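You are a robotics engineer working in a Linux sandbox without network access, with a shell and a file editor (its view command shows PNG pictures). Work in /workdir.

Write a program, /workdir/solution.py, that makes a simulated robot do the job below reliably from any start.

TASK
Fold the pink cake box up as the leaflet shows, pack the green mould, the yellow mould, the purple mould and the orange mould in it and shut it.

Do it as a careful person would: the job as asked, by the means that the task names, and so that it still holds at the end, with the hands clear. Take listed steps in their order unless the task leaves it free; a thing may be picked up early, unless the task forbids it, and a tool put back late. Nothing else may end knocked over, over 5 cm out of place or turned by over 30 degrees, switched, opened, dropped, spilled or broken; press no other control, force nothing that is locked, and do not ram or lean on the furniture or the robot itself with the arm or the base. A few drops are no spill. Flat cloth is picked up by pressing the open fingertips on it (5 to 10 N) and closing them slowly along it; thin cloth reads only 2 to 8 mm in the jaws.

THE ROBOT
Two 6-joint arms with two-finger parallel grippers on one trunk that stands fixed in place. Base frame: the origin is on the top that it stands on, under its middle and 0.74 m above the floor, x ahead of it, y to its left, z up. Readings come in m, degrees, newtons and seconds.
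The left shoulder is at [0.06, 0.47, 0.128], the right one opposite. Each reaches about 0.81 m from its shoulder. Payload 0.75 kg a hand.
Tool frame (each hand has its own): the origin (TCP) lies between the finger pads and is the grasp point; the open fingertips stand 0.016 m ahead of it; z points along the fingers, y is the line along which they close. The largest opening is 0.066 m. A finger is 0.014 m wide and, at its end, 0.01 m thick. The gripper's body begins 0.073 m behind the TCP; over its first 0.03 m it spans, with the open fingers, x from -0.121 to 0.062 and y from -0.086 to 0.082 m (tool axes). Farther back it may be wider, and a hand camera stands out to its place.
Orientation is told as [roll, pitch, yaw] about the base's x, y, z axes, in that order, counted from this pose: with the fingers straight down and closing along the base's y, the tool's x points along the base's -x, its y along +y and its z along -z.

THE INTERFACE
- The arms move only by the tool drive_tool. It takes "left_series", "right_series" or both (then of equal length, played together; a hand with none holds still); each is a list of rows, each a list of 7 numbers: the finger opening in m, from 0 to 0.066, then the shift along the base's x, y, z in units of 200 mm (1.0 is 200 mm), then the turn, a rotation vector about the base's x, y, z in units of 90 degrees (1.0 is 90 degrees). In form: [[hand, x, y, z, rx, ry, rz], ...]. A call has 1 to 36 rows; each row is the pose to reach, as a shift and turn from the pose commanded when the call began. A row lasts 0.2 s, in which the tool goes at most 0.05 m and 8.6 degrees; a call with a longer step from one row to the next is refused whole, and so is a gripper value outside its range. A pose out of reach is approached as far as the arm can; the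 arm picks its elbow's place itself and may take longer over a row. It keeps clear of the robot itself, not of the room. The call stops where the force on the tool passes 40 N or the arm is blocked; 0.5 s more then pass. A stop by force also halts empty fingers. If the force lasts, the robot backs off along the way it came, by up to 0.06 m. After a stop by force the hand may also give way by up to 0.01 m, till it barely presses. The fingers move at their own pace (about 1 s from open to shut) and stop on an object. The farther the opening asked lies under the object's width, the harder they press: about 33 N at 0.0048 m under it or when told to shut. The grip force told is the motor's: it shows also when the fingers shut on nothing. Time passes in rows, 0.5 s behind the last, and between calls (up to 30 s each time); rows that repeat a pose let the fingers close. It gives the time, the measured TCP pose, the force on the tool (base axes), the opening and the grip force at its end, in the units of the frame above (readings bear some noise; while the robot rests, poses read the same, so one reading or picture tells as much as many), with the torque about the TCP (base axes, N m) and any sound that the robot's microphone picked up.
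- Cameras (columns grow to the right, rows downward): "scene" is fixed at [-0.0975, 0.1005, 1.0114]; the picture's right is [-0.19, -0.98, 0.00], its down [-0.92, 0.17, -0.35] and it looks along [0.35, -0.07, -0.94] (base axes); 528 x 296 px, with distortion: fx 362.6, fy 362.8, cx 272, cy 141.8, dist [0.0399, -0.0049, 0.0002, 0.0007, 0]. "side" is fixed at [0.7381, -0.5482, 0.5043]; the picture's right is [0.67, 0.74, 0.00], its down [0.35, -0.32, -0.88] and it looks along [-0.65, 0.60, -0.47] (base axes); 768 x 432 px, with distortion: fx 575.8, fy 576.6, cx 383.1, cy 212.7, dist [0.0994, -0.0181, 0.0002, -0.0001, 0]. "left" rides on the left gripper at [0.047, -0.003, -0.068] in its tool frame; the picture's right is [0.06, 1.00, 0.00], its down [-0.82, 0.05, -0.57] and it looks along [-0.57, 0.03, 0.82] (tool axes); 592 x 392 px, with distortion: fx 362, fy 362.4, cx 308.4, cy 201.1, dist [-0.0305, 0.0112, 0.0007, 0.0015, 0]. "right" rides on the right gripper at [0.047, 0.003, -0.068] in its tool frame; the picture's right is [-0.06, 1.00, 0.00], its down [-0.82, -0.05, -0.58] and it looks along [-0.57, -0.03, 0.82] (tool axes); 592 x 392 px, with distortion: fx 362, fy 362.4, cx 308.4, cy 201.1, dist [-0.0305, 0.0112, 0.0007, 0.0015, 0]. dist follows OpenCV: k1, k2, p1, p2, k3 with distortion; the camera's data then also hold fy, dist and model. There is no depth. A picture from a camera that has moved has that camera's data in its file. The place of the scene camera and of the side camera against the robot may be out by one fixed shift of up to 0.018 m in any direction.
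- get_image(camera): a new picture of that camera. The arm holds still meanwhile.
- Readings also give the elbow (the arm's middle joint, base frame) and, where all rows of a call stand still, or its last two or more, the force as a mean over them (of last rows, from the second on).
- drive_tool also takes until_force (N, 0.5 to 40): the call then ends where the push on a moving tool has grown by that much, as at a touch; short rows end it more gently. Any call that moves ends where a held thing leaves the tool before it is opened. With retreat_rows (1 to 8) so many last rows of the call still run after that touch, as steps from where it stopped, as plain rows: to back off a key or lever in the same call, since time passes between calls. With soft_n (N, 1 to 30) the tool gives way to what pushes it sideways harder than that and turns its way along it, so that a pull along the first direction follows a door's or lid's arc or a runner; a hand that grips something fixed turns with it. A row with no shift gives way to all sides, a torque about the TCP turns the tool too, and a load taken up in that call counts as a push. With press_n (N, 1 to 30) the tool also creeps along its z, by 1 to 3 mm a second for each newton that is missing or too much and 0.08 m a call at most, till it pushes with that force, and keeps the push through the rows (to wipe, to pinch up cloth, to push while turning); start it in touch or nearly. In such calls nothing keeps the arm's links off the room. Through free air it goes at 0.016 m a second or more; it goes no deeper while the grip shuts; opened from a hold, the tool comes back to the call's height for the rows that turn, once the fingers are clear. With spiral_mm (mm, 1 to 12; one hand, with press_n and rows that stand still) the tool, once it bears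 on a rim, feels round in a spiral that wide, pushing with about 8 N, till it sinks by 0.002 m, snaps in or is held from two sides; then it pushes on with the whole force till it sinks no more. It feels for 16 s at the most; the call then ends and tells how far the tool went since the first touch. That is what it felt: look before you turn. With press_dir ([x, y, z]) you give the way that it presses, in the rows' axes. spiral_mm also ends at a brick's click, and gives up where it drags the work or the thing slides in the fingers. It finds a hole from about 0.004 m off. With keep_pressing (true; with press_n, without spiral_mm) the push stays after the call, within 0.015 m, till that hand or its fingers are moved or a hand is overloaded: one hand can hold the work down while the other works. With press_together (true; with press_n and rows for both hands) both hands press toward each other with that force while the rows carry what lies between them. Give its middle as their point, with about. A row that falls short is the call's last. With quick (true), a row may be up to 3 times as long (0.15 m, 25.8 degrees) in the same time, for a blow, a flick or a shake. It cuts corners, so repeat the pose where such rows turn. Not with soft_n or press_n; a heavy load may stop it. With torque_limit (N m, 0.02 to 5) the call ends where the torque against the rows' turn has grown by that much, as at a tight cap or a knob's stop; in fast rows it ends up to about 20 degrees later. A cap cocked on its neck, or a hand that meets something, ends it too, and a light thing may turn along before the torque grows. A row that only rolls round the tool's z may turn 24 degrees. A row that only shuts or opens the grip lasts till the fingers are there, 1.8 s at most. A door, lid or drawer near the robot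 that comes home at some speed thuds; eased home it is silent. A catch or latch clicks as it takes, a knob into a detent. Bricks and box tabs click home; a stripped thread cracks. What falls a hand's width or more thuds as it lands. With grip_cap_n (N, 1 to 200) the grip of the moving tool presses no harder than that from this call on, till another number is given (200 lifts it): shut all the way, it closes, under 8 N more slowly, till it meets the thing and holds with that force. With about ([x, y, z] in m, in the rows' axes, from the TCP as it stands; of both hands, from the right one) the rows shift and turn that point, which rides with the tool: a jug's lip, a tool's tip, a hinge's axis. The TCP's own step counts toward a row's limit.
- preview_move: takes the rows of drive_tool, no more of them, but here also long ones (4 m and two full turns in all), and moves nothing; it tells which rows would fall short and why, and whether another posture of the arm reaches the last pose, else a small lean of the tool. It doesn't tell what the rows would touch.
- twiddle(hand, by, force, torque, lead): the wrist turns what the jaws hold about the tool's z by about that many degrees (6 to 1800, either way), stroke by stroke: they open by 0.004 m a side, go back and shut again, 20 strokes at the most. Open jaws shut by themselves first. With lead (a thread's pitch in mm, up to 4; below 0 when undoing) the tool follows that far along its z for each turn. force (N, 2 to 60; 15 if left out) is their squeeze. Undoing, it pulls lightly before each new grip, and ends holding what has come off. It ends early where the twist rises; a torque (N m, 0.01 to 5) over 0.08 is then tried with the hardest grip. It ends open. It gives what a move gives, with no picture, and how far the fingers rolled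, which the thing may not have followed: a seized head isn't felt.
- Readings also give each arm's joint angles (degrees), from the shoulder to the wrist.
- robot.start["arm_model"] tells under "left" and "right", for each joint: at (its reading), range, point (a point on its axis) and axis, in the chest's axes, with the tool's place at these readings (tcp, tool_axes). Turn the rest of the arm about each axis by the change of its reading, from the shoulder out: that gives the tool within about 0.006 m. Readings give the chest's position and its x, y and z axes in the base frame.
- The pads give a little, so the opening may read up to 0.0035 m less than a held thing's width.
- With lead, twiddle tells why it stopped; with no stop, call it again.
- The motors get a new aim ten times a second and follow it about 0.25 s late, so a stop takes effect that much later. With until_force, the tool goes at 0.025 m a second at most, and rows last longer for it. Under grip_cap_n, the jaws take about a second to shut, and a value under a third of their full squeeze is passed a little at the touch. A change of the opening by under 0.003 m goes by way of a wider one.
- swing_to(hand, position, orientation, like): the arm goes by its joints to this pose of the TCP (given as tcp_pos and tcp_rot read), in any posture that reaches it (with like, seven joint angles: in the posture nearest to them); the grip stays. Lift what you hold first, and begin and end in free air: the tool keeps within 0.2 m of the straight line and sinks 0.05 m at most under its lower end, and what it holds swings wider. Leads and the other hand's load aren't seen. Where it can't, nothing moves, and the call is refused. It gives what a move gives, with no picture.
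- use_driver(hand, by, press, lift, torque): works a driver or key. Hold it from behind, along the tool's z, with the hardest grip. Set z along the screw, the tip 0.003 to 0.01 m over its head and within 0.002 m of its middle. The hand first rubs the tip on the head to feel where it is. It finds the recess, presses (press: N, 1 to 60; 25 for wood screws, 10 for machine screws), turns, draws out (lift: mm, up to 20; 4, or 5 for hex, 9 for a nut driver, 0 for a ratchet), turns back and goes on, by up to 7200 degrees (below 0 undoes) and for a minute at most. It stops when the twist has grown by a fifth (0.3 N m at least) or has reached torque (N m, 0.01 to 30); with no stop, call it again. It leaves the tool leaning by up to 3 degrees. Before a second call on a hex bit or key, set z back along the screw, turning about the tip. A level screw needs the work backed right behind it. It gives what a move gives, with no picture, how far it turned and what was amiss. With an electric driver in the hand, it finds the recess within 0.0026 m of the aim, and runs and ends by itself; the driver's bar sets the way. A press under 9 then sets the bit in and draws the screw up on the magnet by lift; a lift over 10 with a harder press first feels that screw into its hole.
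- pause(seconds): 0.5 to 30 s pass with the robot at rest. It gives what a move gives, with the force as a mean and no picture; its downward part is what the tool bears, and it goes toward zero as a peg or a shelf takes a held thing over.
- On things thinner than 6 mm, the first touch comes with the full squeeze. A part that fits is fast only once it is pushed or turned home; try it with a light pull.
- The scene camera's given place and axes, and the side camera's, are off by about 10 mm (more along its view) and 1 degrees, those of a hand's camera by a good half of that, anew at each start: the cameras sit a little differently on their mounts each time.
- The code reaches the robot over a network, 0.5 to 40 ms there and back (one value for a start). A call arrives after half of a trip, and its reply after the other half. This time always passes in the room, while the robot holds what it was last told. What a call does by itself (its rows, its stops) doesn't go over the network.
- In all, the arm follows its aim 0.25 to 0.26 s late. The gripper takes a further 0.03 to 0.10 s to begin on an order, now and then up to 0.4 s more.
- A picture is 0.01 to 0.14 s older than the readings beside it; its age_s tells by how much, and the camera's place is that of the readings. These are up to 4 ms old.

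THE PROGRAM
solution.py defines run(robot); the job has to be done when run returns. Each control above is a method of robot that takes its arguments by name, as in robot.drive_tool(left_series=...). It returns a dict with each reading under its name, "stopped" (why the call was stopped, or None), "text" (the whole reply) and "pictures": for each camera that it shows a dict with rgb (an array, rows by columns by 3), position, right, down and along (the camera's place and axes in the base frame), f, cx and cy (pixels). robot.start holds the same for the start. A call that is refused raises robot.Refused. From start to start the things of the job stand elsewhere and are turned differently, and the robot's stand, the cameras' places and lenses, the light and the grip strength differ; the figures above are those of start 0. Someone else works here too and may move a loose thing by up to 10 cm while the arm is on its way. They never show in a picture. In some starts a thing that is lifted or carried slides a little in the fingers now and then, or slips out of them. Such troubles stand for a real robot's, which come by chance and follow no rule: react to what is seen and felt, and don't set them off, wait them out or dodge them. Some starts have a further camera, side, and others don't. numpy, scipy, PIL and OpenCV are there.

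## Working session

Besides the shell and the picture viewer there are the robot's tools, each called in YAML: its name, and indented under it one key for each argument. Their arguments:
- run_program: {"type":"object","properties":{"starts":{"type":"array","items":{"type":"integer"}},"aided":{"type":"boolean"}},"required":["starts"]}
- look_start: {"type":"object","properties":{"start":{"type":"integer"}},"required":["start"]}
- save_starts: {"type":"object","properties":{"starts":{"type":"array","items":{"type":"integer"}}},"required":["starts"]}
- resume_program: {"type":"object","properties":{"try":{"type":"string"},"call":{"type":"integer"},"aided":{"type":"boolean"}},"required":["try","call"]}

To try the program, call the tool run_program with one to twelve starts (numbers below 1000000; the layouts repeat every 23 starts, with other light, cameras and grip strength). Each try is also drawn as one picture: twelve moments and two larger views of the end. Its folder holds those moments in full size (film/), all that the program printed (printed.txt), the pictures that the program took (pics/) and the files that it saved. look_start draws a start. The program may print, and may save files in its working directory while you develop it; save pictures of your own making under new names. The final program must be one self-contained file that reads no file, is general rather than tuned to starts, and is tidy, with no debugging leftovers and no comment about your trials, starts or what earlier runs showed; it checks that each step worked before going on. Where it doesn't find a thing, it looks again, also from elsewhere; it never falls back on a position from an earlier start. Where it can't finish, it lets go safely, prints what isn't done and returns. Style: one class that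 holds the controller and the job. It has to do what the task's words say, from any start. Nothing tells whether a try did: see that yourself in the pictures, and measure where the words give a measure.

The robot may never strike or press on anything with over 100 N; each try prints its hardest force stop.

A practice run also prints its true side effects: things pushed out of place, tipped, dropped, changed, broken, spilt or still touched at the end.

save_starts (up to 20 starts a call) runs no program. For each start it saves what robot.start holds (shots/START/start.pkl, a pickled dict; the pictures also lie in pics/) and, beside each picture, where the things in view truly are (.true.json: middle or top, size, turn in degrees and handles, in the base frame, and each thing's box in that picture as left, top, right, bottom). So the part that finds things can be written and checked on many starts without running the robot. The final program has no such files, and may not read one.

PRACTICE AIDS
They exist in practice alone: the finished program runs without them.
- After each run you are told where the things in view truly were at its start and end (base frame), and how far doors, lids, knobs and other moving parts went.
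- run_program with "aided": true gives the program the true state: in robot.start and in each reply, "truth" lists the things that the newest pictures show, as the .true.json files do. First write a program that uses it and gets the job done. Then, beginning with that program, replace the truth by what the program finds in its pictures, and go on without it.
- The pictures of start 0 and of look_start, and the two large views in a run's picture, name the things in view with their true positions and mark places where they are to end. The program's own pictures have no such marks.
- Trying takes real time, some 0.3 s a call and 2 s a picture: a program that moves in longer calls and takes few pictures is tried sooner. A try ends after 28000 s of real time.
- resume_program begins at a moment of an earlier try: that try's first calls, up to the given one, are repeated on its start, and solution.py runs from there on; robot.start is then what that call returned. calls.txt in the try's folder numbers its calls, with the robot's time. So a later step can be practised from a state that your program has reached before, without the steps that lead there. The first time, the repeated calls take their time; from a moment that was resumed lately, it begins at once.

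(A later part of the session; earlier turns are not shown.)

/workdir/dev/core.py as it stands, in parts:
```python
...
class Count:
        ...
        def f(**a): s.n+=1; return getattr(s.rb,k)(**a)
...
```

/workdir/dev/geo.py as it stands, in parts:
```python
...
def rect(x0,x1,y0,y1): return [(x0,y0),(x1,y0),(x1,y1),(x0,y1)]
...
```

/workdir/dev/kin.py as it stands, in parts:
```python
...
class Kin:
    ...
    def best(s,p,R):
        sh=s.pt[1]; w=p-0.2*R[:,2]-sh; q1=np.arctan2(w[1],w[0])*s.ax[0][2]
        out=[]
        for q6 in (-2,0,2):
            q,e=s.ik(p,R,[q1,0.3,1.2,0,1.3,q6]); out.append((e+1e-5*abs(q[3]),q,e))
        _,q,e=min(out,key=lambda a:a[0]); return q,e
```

```bash
cd /workdir/dev; cat > tedge.py <<'E'
from edge import *
import json
tiles=[]
for n in range(23):
    d=pickle.load(open(f'/workdir/shots/{n}/start.pkl','rb')); p=d['pictures']['scene']
    tr=json.load(open(f'/workdir/shots/{n}/pics/000_scene.true.json')); tr=tr if isinstance(tr,list) else tr['things']
    im=rect(p,np.zeros(3),np.eye(3),res=.004,z=0,xr=(-.3,.62),yr=(-.6,.6)); f=im.astype(float)
    blue=(f[...,2]-f[...,0]>.2*f[...,2])&(f[...,1]-f[...,0]>.15*f[...,1])&(f[...,2]>70)
    P=[]
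    for j in range(40,230):
        i=np.nonzero(blue[:,j])[0]
        if len(i): P.append((-.6+j*.004,-.3+i.max()*.004+.002))
    P=np.array(P); best=max(((np.abs(P[:,1]-a-np.tan(np.radians(b))*P[:,0])<.004).sum(),a,b) for a in np.arange(.25,.55,.002) for b in np.arange(-25,25,.5))
    b=[t for t in tr if t['name']=='pink cake box'][0]; w=[t for t in tr if 'board' in t['name']]
    print(n,best[0],'x(0)=%.3f slope %.1f x(-.15)=%.3f'%(best[1],best[2],best[1]-.15*np.tan(np.radians(best[2]))),b['centre'][:2],b['yaw']-90,w and (w[0]['centre'][:2],w[0]['yaw']%90), np.round(p['position'],2))
    tiles.append(im[::-1,::-1])
tiles.append(tiles[0]*0)
cv2.imwrite('../tmp/v.png',np.vstack([np.hstack(tiles[i:i+6]) for i in range(0,24,6)])[...,::-1])
E
python3 tedge.py
```

```text
0 34 x(0)=0.254 slope 10.0 x(-.15)=0.228 [0.222, -0.044] -15.0 [] [-0.1   0.1   1.01]
1 28 x(0)=0.288 slope 12.0 x(-.15)=0.256 [0.217, -0.036] 36.0 [] [ 0.49 -0.26  1.27]
2 190 x(0)=0.352 slope 0.0 x(-.15)=0.352 [0.183, -0.108] 27.0 ([0.176, 0.265], 3.0) [ 0.6  -0.03  1.3 ]
3 190 x(0)=0.364 slope 0.0 x(-.15)=0.364 [0.189, -0.058] 9.0 ([0.141, 0.282], 40.0) [ 0.37 -0.08  1.06]
4 0 x(0)=0.550 slope 24.5 x(-.15)=0.482 [0.21, -0.105] -23.0 ([0.16, 0.226], 22.0) [ 0.53 -0.05  1.04]
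5 144 x(0)=0.382 slope -0.5 x(-.15)=0.383 [0.211, -0.067] -33.0 ([0.237, 0.303], 82.0) [0.45 0.21 1.03]
6 56 x(0)=0.294 slope -0.5 x(-.15)=0.295 [0.188, -0.077] 28.0 ([0.209, 0.276], 3.0) [0.29 0.19 1.06]
7 185 x(0)=0.408 slope 1.0 x(-.15)=0.405 [0.22, -0.085] 27.0 ([0.264, 0.373], 45.0) [ 0.42 -0.25  1.07]
8 100 x(0)=0.310 slope -0.5 x(-.15)=0.311 [0.189, -0.118] -1.0 ([0.067, 0.245], 63.0) [ 0.05 -0.05  1.09]
9 148 x(0)=0.418 slope 0.5 x(-.15)=0.417 [0.29, 0.056] 15.0 ([0.093, 0.282], 14.0) [0.45 0.14 1.04]
10 188 x(0)=0.332 slope 0.0 x(-.15)=0.332 [0.185, -0.127] -26.0 ([0.139, 0.293], 72.0) [0.43 0.   1.04]
11 187 x(0)=0.378 slope 0.5 x(-.15)=0.377 [0.222, -0.118] -1.0 ([0.076, 0.28], 51.0) [ 0.48 -0.    1.01]
12 118 x(0)=0.262 slope 0.5 x(-.15)=0.261 [0.156, -0.022] 16.0 ([0.061, 0.298], 83.0) [0.31 0.02 1.1 ]
13 7 x(0)=0.250 slope -25.0 x(-.15)=0.320 [0.189, -0.049] -23.0 ([0.207, 0.292], 38.0) [0.38 0.08 1.02]
14 176 x(0)=0.356 slope 0.0 x(-.15)=0.356 [0.159, -0.149] -37.0 ([0.077, 0.28], 62.0) [ 0.5  -0.36  1.35]
15 18 x(0)=0.260 slope 12.5 x(-.15)=0.227 [0.245, -0.081] -11.0 [] [-0.01  0.12  1.03]
16 90 x(0)=0.374 slope 0.5 x(-.15)=0.373 [0.166, -0.018] -19.0 [] [0.05 0.1  0.98]
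17 103 x(0)=0.362 slope 0.5 x(-.15)=0.361 [0.242, -0.057] 24.0 [] [ 0.32 -0.08  1.03]
18 65 x(0)=0.404 slope 0.0 x(-.15)=0.404 [0.268, 0.026] -13.0 ([0.171, 0.304], 83.0) [0.64 0.17 1.36]
19 166 x(0)=0.420 slope -0.5 x(-.15)=0.421 [0.249, -0.083] 36.0 [] [ 0.46 -0.02  1.05]
20 19 x(0)=0.290 slope 14.0 x(-.15)=0.253 [0.209, -0.101] -9.0 [] [0.34 0.02 1.08]
21 190 x(0)=0.334 slope 0.5 x(-.15)=0.333 [0.194, -0.116] 9.0 ([0.063, 0.228], 49.0) [ 0.57 -0.12  1.39]
22 165 x(0)=0.354 slope -0.5 x(-.15)=0.355 [0.195, -0.073] 28.0 ([0.224, 0.276], 32.0) [ 0.34 -0.18  1.04]
```

View /workdir/tmp/v.png

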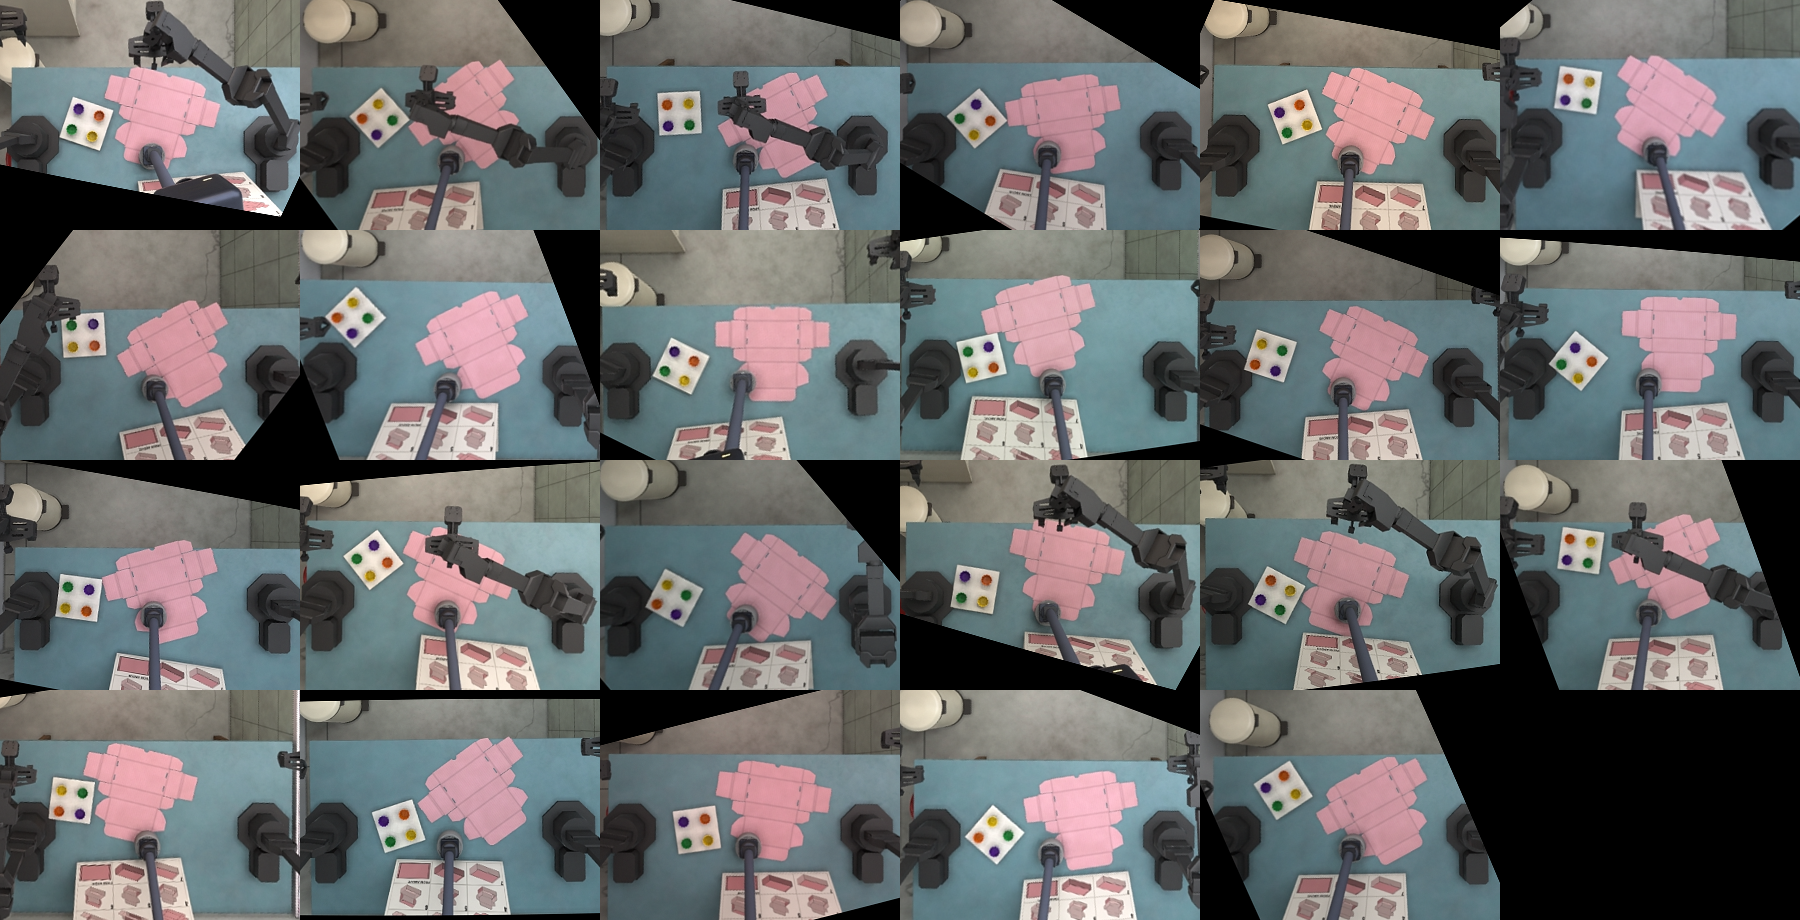

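```bash
cd /workdir/dev; ls -la; wc -l *.py; cat geo.py
```

```text
total 10312
drwxr-xr-x 2 agent agent    4096 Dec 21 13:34 .
drwxr-xr-x 8 agent agent    4096 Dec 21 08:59 ..
-rw-r--r-- 1 agent agent   12139 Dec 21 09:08 al.pkl
-rw-r--r-- 1 agent agent   10402 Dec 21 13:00 core.py
-rw-r--r-- 1 agent agent    6334 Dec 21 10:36 ctl.py
-rw-r--r-- 1 agent agent    2235 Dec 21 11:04 dry.py
-rw-r--r-- 1 agent agent     489 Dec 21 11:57 e11.py
-rw-r--r-- 1 agent agent     704 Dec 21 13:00 e12.py
-rw-r--r-- 1 agent agent    1551 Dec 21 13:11 e13.py
-rw-r--r-- 1 agent agent    1066 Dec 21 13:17 e14.py
-rw-r--r-- 1 agent agent    1168 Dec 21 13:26 e15.py
-rw-r--r-- 1 agent agent    4123 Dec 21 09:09 edge.py
-rw-r--r-- 1 agent agent    1559 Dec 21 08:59 exp1.py
-rw-r--r-- 1 agent agent    1278 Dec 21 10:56 exp10.py
-rw-r--r-- 1 agent agent    1634 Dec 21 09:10 exp2.py
-rw-r--r-- 1 agent agent    1441 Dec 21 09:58 exp3.py
-rw-r--r-- 1 agent agent     769 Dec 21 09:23 exp4.py
-rw-r--r-- 1 agent agent    1612 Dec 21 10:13 exp5.py
-rw-r--r-- 1 agent agent    2406 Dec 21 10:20 exp6.py
-rw-r--r-- 1 agent agent     937 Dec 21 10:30 exp7.py
-rw-r--r-- 1 agent agent    1701 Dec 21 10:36 exp8.py
-rw-r--r-- 1 agent agent    1248 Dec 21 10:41 exp9.py
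-rw-r--r-- 1 agent agent    2486 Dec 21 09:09 fitk.py
-rw-r--r-- 1 agent agent    6266 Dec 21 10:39 geo.py
-rw-r--r-- 1 agent agent    7788 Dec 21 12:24 job.py
-rw-r--r-- 1 agent agent    2203 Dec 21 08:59 kin.py
-rw-r--r-- 1 agent agent    1168 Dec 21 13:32 latch_ok.py
-rw-r--r-- 1 agent agent    4209 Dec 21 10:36 lib.py
-rw-r--r-- 1 agent agent      83 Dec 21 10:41 mk.sh
-rw-r--r-- 1 agent agent 9840128 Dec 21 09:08 mos.npy
-rw-r--r-- 1 agent agent    3159 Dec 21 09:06 mosaic.py
-rw-r--r-- 1 agent agent  535514 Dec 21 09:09 poses.pkl
-rw-r--r-- 1 agent agent     593 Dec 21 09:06 showmos.py
-rw-r--r-- 1 agent agent     548 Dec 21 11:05 srch.py
-rw-r--r-- 1 agent agent     424 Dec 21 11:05 t1.py
-rw-r--r-- 1 agent agent    1208 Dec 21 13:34 tedge.py
-rw-r--r-- 1 agent agent    1663 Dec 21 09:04 vis.py
  153 core.py
  118 ctl.py
   32 dry.py
    8 e11.py
   12 e12.py
   24 e13.py
   16 e14.py
   16 e15.py
   60 edge.py
   28 exp1.py
   19 exp10.py
   32 exp2.py
   24 exp3.py
   12 exp4.py
   28 exp5.py
   44 exp6.py
   17 exp7.py
   25 exp8.py
   22 exp9.py
   36 fitk.py
   97 geo.py
  102 job.py
   46 kin.py
   16 latch_ok.py
   73 lib.py
   47 mosaic.py
   10 showmos.py
   11 srch.py
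    6 t1.py
   18 tedge.py
   24 vis.py
 1176 total
import numpy as np, cv2, time, pickle
from itertools import product
from scipy.spatial.transform import Rotation
UP=np.array([0,0,1.]); SIDE={'left':1,'right':-1}; TIP=.016; DOWN=np.diag([-1.,1.,-1.])
def sind(a): return np.sin(np.radians(a))
def cosd(a): return np.cos(np.radians(a))
def unit(v): return np.asarray(v,float)/np.linalg.norm(v)
def rv(v): return cv2.Rodrigues(np.asarray(v,float))[0]
def turn(ax,deg): return rv(np.asarray(ax,float)*np.radians(deg))
def logR(R): return Rotation.from_matrix(R).as_rotvec()
def Rz(d): return turn(UP,d)
def rpy2R(o): return Rotation.from_euler('xyz',o,degrees=True).as_matrix()@DOWN
def R2rpy(R): return Rotation.from_matrix(R@DOWN).as_euler('xyz',degrees=True)
def frame(z,y):
    z=unit(z); y=unit(y-z*(np.asarray(y)@z)); return np.c_[np.cross(y,z),y,z]
def tilt(az,deg,roll=0):
    """the hand's body leans by deg toward azimuth az; roll 0: rail level, mount on top"""
    return Rz(az+180)@turn([0,1,0],-deg)@DOWN@Rz(roll)
J6=[0,1,3,4,5,6]
class Arm:
    def __init__(s,start,hand):
        m=start['arm_model'][hand]; P=np.array(m['point'])+start['chest position']; s.sg=SIDE[hand]
        s.sh=P[1]; s.l1=np.linalg.norm(P[3]-P[1]); s.l2=np.linalg.norm(P[5]-P[3]); s.l3=np.linalg.norm(np.array(m['tcp'])-m['point'][5])
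        s.l1,s.l2,s.l3=np.hypot(.3,.06),round(s.l2,3),round(s.l3,3)
        s.lim=np.radians(np.array(m['range'])[J6]); s.b=np.arctan2(.06,.3)
    def fk(s,q,full=False):
        R1=rv([0,0,-s.sg*q[0]]); y=R1[:,1]; el=s.sh+s.l1*(R1@[np.sin(q[1]+s.b),0,np.cos(q[1]+s.b)])
        R3=R1@rv([0,q[1]+q[2],0]); wr=el+s.l2*R3[:,2]; R4=R3@rv([0,0,-s.sg*q[3]]); R=R4@rv([0,q[4],0])@rv([0,0,-s.sg*q[5]]); p=wr+s.l3*R[:,2]
        if full: return p,R,np.array([s.sh,s.sh,el,wr,wr,wr]),np.array([-s.sg*UP,y,y,-s.sg*R3[:,2],R4[:,1],-s.sg*R[:,2]])
        return p,R
    def jac(s,q):
        p,R,P,A=s.fk(q,True); return np.r_[np.cross(A,p-P).T,A.T]
    def ik(s,p,R,near=None,flip=False):
        w=p-s.l3*R[:,2]-s.sh; az=np.arctan2(w[1],w[0]); d=min(np.linalg.norm(w),s.l1+s.l2-1e-6)
        up=np.arctan2(np.hypot(w[0],w[1]),w[2])-np.arccos(np.clip((s.l1**2+d*d-s.l2**2)/(2*s.l1*d),-1,1))
        fo=up+np.arccos((d*d-s.l1**2-s.l2**2)/(2*s.l1*s.l2)); M=(rv([0,0,az])@rv([0,fo,0])).T@R
        a,b,c=np.arctan2(M[1,2],M[0,2]),np.arccos(np.clip(M[2,2],-1,1)),np.arctan2(M[2,1],-M[2,0])
        Q=np.array([[-s.sg*az,up-s.b,fo-up+s.b,-s.sg*(a+k*np.pi),b*(1-2*k),-s.sg*(c+k*np.pi)] for k in(0,1)])
        if near is None: return (Q[int(flip)]+np.pi)%(2*np.pi)-np.pi
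        Q=near+(Q-near+np.pi)%(2*np.pi)-np.pi; return Q[np.abs(Q-near).sum(1).argmin()]
    def margin(s,q):
        return np.degrees(min((q-s.lim[:,0]).min(),(s.lim[:,1]-q).min(),abs(q[4])-.1,(q[2]-s.b-.2)*.7))
# ---- shapes (mm)
def hand_boxes(g):
    B=[(-36,36,-45,45,-122,-89),(-22,22,-86,86,-122,-89),(36,62,-13,13,-102,-74),(-121,-70,-23,23,-150,-92),(-70,-20,-15,15,-160,-135),(-30,30,-33,33,-245,-122)]
    for a,b,x,y in((0,14,8,10),(14,28,13,10.5),(28,44,19,15),(44,62,26,21),(62,89,30,25)):
        B+=[(-x,x,g/2,g/2+y,-b,-a),(-x,x,-g/2-y,-g/2,-b,-a)]
    return np.array(B,float).reshape(-1,3,2)/1e3
def box_points(B,step=.018):
    out=[];idx=[]
    for i,b in enumerate(B):
        G=np.stack(np.meshgrid(*[np.linspace(l,h,2+int((h-l)/step)) for l,h in b]),-1).reshape(-1,3)
        G=G[((G==b[:,0])|(G==b[:,1])).any(1)]; out.append(G); idx+=[i]*len(G)
    return np.vstack(out),np.array(idx)
HP,HI=box_points(hand_boxes(0))
def hand_points(p,R,g,skip=0):
    P=HP.copy(); f=HI>=6; P[f,1]+=np.where(HI[f]%2,-1,1)*g/2
    return p+P[(HI<6)|(HI>=6+2*skip)]@R.T
def to_boxes(P,p,R,B):
    X=((P-p)@R)[:,None]; d=np.maximum(B[None,:,:,0]-X,X-B[None,:,:,1]); return np.where(d.max(2)<0,d.max(2),np.linalg.norm(np.maximum(d,0),axis=2)).min()
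def to_segment(P,a,b):
    t=np.clip((P-a)@(b-a)/((b-a)@(b-a)),0,1); return np.linalg.norm(P-a-t[:,None]*(b-a),axis=1).min()
def rect(x0,x1,y0,y1): return [(x0,y0),(x1,y0),(x1,y1),(x0,y1)]
PANELS={'base':(None,(0,0),(1,0),rect(-54,54,-108,108)),'front':('base',(54.1,0),(1,0),rect(54,110.5,-105,105)),'back':('base',(-54.1,0),(-1,0),rect(-110.5,-54,-105,105)),
 'lid':('back',(-110.5,0),(-1,0),rect(-215,-110.5,-97,97)),'tuck':('lid',(-215,0),(-1,0),[(-215,93),(-247,93),(-260,88),(-265,75),(-265,-75),(-260,-88),(-247,-93),(-215,-93)])}
for k,n in((1,'+'),(-1,'-')):
    f=lambda P,j=1:[(j*x,k*y) for x,y in P]
    ear=[(57.7,105),(108.3,105),(107,130),(93,154),(61.5,154),(57.7,150.5)]
    PANELS.update({'fear'+n:('front',(0,105*k),(0,k),f(ear)),'bear'+n:('back',(0,105*k),(0,k),f(ear,-1)),'outer'+n:('base',(0,108.2*k),(0,k),f(rect(-55.6,55.6,108.2,164.3))),
     'top'+n:('outer'+n,(0,164.3*k),(0,k),f(rect(-51.5,51.5,164.3,171.1))),'inner'+n:('top'+n,(0,171.1*k),(0,k),f([(-51.5,171.1),(51.5,171.1),(49,226.5),(-49,226.5)])),
     'wing'+n:('lid',(0,97*k),(0,k),f([(-113,97),(-113.7,104),(-117,112),(-123,119.5),(-136,130),(-157,143),(-191,143),(-209,97)]))})
def placed(c,B,ang):
    """for each panel (R,t): flat box-frame point (m) -> world"""
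    T={}
    for n,(par,H,u,_) in PANELS.items():
        if par is None: T[n]=(B,c); continue
        H=np.array([*H,1.5])/1e3; Q=turn(np.cross([*u,0],UP),ang.get(n,0)); R,t=T[par]; T[n]=(R@Q,t+R@(H-Q@H))
    return T
EDGES={}
for n,v in PANELS.items():
    V=np.array(v[3])/1e3; E=np.roll(V,-1,0)-V; N=np.c_[E[:,1],-E[:,0]]/np.linalg.norm(E,axis=1)[:,None]; N*=np.sign(((V-V.mean(0))*N).sum(1))[:,None]; EDGES[n]=(N,(V*N).sum(1))
def to_panels(P,T,skip=()):
    best=(9,'')
    for n,(R,t) in T.items():
        if n in skip: continue
        X=(P-t)@R; d=np.hypot(np.maximum((X[:,:2]@EDGES[n][0].T-EDGES[n][1]).max(1),0),np.maximum(np.abs(X[:,2]-.0015)-.0015,0)).min()
        best=min(best,(d,n))
    return best
if __name__=='__main__':
    import kin
    for n in(0,5,11):
        st=pickle.load(open(f'/workdir/shots/{n}/start.pkl','rb'))
        for h in SIDE:
            A=Arm(st,h); K=kin.Kin(st,h); q=K.q0+np.random.randn(6)*.3
            p,R=A.fk(q); p2,R2=K.fk(q); q2=A.ik(np.array(st[h+'_tcp_pos']),rpy2R(st[h+'_tcp_rot']))
            print(h,A.sh,A.l2,A.l3,((p-p2)*1e3).round(1),np.degrees(logR(R@R2.T)).round(2),np.abs(A.ik(p,R)-q).max().round(5),np.degrees(q2-K.q0).round(2))
    print(tilt(90,30).round(2),len(HP))
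```

```bash
cd /workdir/dev; cat core.py
```

```text
import sys
DRY='kin' in sys.modules
OTHER={'left':'right','right':'left'}
NAMES={'front':'front wall','back':'back wall','lid':'lid','tuck':'tuck flap'}
for k,n in(('+','right '),('-','left ')): NAMES.update({'fear'+k:n+'front ear','bear'+k:n+'back ear','outer'+k:n+'outer wall','top'+k:n+'wall top','inner'+k:n+'inner wall','wing'+k:n+'lid wing'})
class Hinge:
    """point H, flap direction u at 0 deg, n the way it folds; lengths in mm"""
    def __init__(s,H,u,n,side=1,lean=0):
        s.H=np.array(H,float); s.u=np.array(u,float); s.n=np.array(n,float); s.ax=np.cross(s.u,s.n); s.side=side; s.lean=lean
    def pt(s,r,z,w=0): return s.H+(s.u*r+s.n*z+s.ax*w)/1e3
    def d(s,t): return s.u*cosd(t)+s.n*sind(t)
    def R(s,t,lean=None): return turn(s.ax,t)@turn(s.u,s.lean if lean is None else lean)@frame(-s.n,s.u*s.side)
    def wp(s,r,z,t,g,at=0,f=0,shut=False,w=0,lean=None):
        """at: -1 inner finger's face, +1 outer finger's face at (r,z)"""
        return (s.pt(r,z,w)-s.d(t)*at*g/2e3,s.R(t,lean),0 if shut else g/1e3,np.array([0,0,-f]) if np.isscalar(f) else f)
    def on(s,r,a,g,**k): return s.wp(r*cosd(a),1.5+r*sind(a),a-90,g,**k)
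def arc(p,R,H,ax,a,g=0,step=10):
    return [(H+turn(ax,b)@(p-H),turn(ax,b)@R,g) for b in np.linspace(0,a,2+int(abs(a)/step))[1:]]
class Ctl:
    quiet=(); KP=np.array([110,265,227,40,40,15.])
    def __init__(s,robot,start=None):
        s.rb=robot; s.r=robot.start; s.A={h:Arm(start or s.r,h) for h in SIDE}
        s.off={h:np.zeros(6) for h in SIDE}; s.gap={h:s.r[h+'_finger_gap'] for h in SIDE}; s.dirn={h:np.zeros(6) for h in SIDE}; s.F={h:np.zeros(3) for h in SIDE}
        s.cmd={h:None for h in SIDE}; s.q={}; s.ang={}; s.take(s.r)
    def init(s):
        for h in SIDE: s.q[h]=s.qnow(h)
    def qnow(s,h): return s.A[h].ik(np.array(s.r[h+'_tcp_pos']),rpy2R(s.r[h+'_tcp_rot']),np.radians(np.array(s.r[h+'_joint angles'])[J6]))+s.off[h]
    def tip(s,h,q): p,R=s.A[h].fk(q); return p+TIP*R[:,2],R
    def pose(s,h): return s.tip(h,s.qnow(h))
    def aim(s,h): return s.tip(h,s.q[h])
    def ik(s,h,p,R,near=None): return s.A[h].ik(p-TIP*R[:,2],R,near)
    def motor(s,h,q,d,f):
        p,R,P,A=s.A[h].fk(q,True)
        ms=[(1,.79,P[1]+.74*(P[2]-P[1])),(2,.32,P[2]+.53*(P[3]-P[2])),(3,.41,P[3]-.05*unit(P[3]-P[2])),(4,.115,P[4]+.047*R[:,2]),(5,.6,p+R@[-.028,0,-.095])]
        t=np.array([sum(A[j]@np.cross(c-P[j],[0,0,-9.81*m]) for k,m,c in ms if k>=j) if j in(1,2) else 0 for j in range(6)])
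        band=np.array([.28,.35,.35,.2,.22,.3])+.052*np.abs(t)
        return s.A[h].fk(q-s.off[h]+np.radians(band*d-.16*t)+np.cross(A,p+TIP*R[:,2]-P)@f/s.KP)
    def take(s,r):
        if 'time' in r: s.r=r
        for t in r.get('truth') or []:
            if t['name']=='pink cake box': s.c=np.array([*t['centre'][:2],0]); s.B=Rz(t['yaw']-90); s.bt=t
            for k,n in NAMES.items():
                if t['name']=='pink cake box '+n: s.ang[k]=t['now']
        s.seen=[k for k,n in NAMES.items() if any(t['name']=='pink cake box '+n for t in r.get('truth') or [])]
        if r.get('stopped'): print('  STOP',r['stopped'][:85])
        for l in r.get('text','').splitlines():
            if any(w in l for w in('click','thud','sound','crack','out of reach')): print('  NOTE',l[:220].replace('approached as far as the arm can',''))
        return r
    def sync(s,h):
        p,R=s.motor(h,s.q[h],s.dirn[h],s.F[h])
        s.take(s.rb.swing_to(hand=h,position=p.tolist(),orientation=R2rpy(R).tolist(),like=np.insert(np.degrees(s.q[h]-s.off[h]),2,0).tolist())); s.cmd[h]=(p,R)
    def track(s,h,way,v,w):
        p0,R0=s.aim(h); g0=s.gap[h]; f0=s.F[h]; q=s.q[h]; out=[]
        for wp in way:
            p,R,g=wp[:3]; f=np.asarray(wp[3],float) if len(wp)>3 else np.zeros(3)
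            p=p0 if p is None else np.asarray(p,float); R=R0 if R is None else R; g=g0 if g is None else g
            a=logR(R@R0.T); n=max(1,int(np.ceil(max(np.linalg.norm(p-p0)/(v*.2),np.degrees(np.linalg.norm(a))/(w*.2),abs(g-g0)/.012,np.linalg.norm(f-f0)/5)-1e-6)))
            for t in np.arange(1,n+1)/n:
                q=s.ik(h,p0+t*(p-p0),rv(a*t)@R0,q); out.append((q,g0+t*(g-g0),f0+t*(f-f0)))
            p0,R0,g0,f0=p,R,g,f
        m=min(s.A[h].margin(o[0]-s.off[h]) for o in out)
        if m<2: print('  !! joint margin',h,round(m,1))
        return out
    def go(s,left=None,right=None,v=.08,w=35,hold=0,**kw):
        return s.play({h:s.track(h,way,v,w) for h,way in(('left',left),('right',right)) if way},hold,**kw)
    def play(s,T,hold=0,**kw):
        n=max(len(t) for t in T.values())+hold; C={}
        for h,t in T.items():
            if s.cmd[h] is None: s.sync(h)
            q=s.q[h]; d=s.dirn[h]; C[h]=[]
            for q1,g,f in t+[t[-1]]*(n-len(t)):
                d=np.clip(d+(q1-q)/np.radians(.1),-1,1); q=q1; C[h].append((*s.motor(h,q,d,f),g,q,d,f))
        i=0
        while i<n:
            r=s.take(s.rb.drive_tool(**{h+'_series':[[float(np.clip(g,0,.066)),*((p-s.cmd[h][0])/.2).tolist(),*(logR(R@s.cmd[h][1].T)/(np.pi/2)).tolist()] for p,R,g,*_ in C[h][i:i+36]] for h in C},**kw))
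            why=r['stopped']; i=min(n,i+(int(why.split('row')[1].split()[0]) if why else 36))
            for h in C: p,R,s.gap[h],s.q[h],s.dirn[h],s.F[h]=C[h][i-1]; s.cmd[h]=(p,R)
            for h in C:
                if h+' hand out of reach' in r.get('text',''): s.cmd[h]=s.cmd[h] if why else s.sync(h) or s.cmd[h]
            if why:
                for h in C:
                    if 'left the tool' not in why: s.q[h]=s.qnow(h); s.dirn[h]=np.zeros(6); s.F[h]=np.zeros(3)
                    s.sync(h)
                if 'left the tool' not in why: s.cmd={h:None for h in SIDE}; raise SystemExit('stop')
        return True
    def clear(s,h,q,g,ang=None,skip=0,but=(),other=True):
        p,R=s.tip(h,q); P=hand_points(p,R,g,skip); J=s.A[h].fk(q,True)[2]
        out=[(P[:,2].min(),'table'),to_panels(P,placed(s.c,s.B,s.ang if ang is None else ang),but),(to_segment(P,np.zeros(3),np.array([-.03,0,.4]))-.04,'pole'),(to_segment(P,s.A[h].sh-[0,0,.12],s.A[h].sh)-.085,'foot')]
        if other:
            o=OTHER[h]; Jo=s.A[o].fk(s.q[o],True)[2]; arm=J[2]+np.linspace(0,1,12)[:,None]*(J[3]-J[2])
            out+=[(to_boxes(P,*s.aim(o),hand_boxes(s.gap[o])),'hand'),(to_segment(P,Jo[2],Jo[3])-.035,'arm'),(to_boxes(arm,*s.aim(o),hand_boxes(s.gap[o]))-.035,'forearm')]
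        return min(out)
    def rate(s,h,way,angs=None,skip=2,but=(),other=True):
        q=None; m=99; c=(9,'')
        for i,wp in enumerate(way):
            q=s.ik(h,wp[0],wp[1],q); m=min(m,s.A[h].margin(q-s.off[h])); c=min(c,s.clear(h,q,wp[2],angs and {**s.ang,**angs[i]},skip,but,other))
        return round(m),round(c[0]*1e3),c[1]
    def travel(s,h,wp):
        a=s.q[h]; b=s.ik(h,*wp[:2]); g=wp[2]; lim=s.A[h].lim+s.off[h][:,None]; best=None
        def up(q,z):
            p,R=s.tip(h,q); r=s.ik(h,np.r_[p[:2],max(z,p[2])],R,q); r[2]=max(r[2],.5); return np.clip(r,lim[:,0]+.05,lim[:,1]-.05)
        ends=[(s.tip(h,q)[0],s.clear(h,q,x)[0]-.002) for q,x in((a,s.gap[h]),(b,g))]; need=0
        def slack(q,x): c=s.clear(h,q,x); return c[0]-min(.02,*[e+.15*np.linalg.norm(s.tip(h,q)[0]-p) for p,e in ends]),c[1]
        for z in(0,.06,.1,.15,.2,.26,.32):
            V=[a,up(a,z),up(b,z),b]; Q=[];G=[]
            for k,(u,v) in enumerate(zip(V,V[1:])):
                (p0,R0),(p1,R1)=s.tip(h,u),s.tip(h,v); n=int(np.ceil(max(np.linalg.norm(p1-p0)/.045,np.abs(v-u).max()/.26,np.linalg.norm(logR(R1@R0.T))/.26)-1e-6))
                if n: T=np.arange(1,n+2)/(n+1); Q+=list(u+(v-u)*((T+(1-np.cos(np.pi*T))/2)/2)[:,None]); G+=list(s.gap[h]+(g-s.gap[h])*(T if k==1 else 0*T+k/2))
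            if not Q: return
            c=min(slack(u+(v-u)*t,x) for u,v,x in zip([a]+Q,Q,G) for t in(.33,.67,1))
            if best is None or c[0]>best[0][0]: best=(c,Q,G)
            if c[0]>=need: break
        c,Q,G=best
        if c[0]<need: print('  !! travel clearance',h,c)
        G[-1]=g; s.play({h:[(q,x,np.zeros(3)) for q,x in zip(Q,G)]},quick=True)
    def pic(s,c): return s.take(s.rb.get_image(camera=c))['pictures'][c]
    def say(s,tag,*hs):
        o=f'{tag} t={s.r["time"]:.0f}'
        for h in hs: o+=f' {h[0].upper()}e{np.round((s.pose(h)[0]-s.aim(h)[0])*1e3,1)} F{np.round(s.r[h+"_wrist_force"])} g{s.r[h+"_finger_gap"]*1e3:.1f}'
        print(o,'| box %.0f %.0f y%.0f t%.0f'%(*s.c[:2]*1e3,s.bt['yaw'],s.bt['tilt']),' '.join(f'{k}={s.ang[k]:.{int(k[:3] in('top','inn','out'))}f}' for k in s.seen if abs(s.ang[k])>1.5 and k not in s.quiet))
    def W(s,x,y,z): return s.c+s.B@np.array([x,y,z])/1e3
    def HG(s,x,y,u,**k): return Hinge(s.W(x,y,0),s.B@[*u,0],UP,**k)
    def back(s,h,d,g):
        s.go(**{h:[(None,None,g)]}); p,R=s.aim(h); s.go(**{h:[(p-R[:,2]*d,R,g)]},v=.15)
    def park(s,h): s.travel(h,(np.array([.3,SIDE[h]*.32,.22]),tilt(90*SIDE[h],0),.066))
    def holdway(s,x,y,az,t,roll,P=14,z=3):
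        R=s.B@tilt(az,t,roll); p=s.W(x,y,z+(7*abs(cosd(roll))+10*abs(sind(roll)))*sind(t))
        return [(p+[0,0,.012],R,0),(p,R,0),(p,R,0,[0,0,-P])]
    def hold(s,h,*a,**k):
        way=s.holdway(*a,**k); s.chk('hold',h,way); s.travel(h,way[0]); s.go(**{h:way[1:]},v=.04)
    def chk(s,tag,h,way,**k):
        r=s.rate(h,way,**k)
        if DRY or r[0]<8 or r[1]<6: print('   ',tag,h,r)
    def do(s,h,way,**k): return s.go(**{h:way},**k)
    def wait(s,t): s.take(s.rb.pause(seconds=t))
    def unhold(s,h):
        p,R=s.aim(h); s.go(**{h:[(p,R,0),(p+[0,0,.015],R,0)]},v=.06)
def cal11(s):
    s.off={'right':np.radians([2.2,.25,.03,-3.5,-1.21,-.52]),'left':np.radians([1.85,-.84,-.29,-1.8,-2.37,.17])}
    s.off['right'][1:3]+=np.radians([-.04*4.8+.1,-.12*3.3-.1]); s.off['left'][1:3]+=np.radians([.09*7+.1,.06*3.4-.1]); s.init()
class Count:
    def __init__(s,rb): s.rb=rb; s.n=0; s.start=rb.start; s.Refused=rb.Refused
    def __getattr__(s,k):
        def f(**a): s.n+=1; return getattr(s.rb,k)(**a)
        return f
def mark(s,name):
    if not DRY: pickle.dump({k:v for k,v in s.__dict__.items() if k not in('rb','A','r')}|{'n':s.rb.n},open(name+'.pkl','wb')); print('MARK',name,s.rb.n)
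def begin(robot,run=None,name=None,start=11):
    s=Job(Count(robot),pickle.load(open(f'/workdir/shots/{start}/start.pkl','rb')) if run else None); cal11(s)
    if name:
        d=pickle.load(open(f'/workdir/runs/{run}_start{start}/{name}.pkl','rb')); s.rb.n=d.pop('n'); s.__dict__.update(d)
        if DRY: s.cmd={h:None for h in SIDE}
    return s
```

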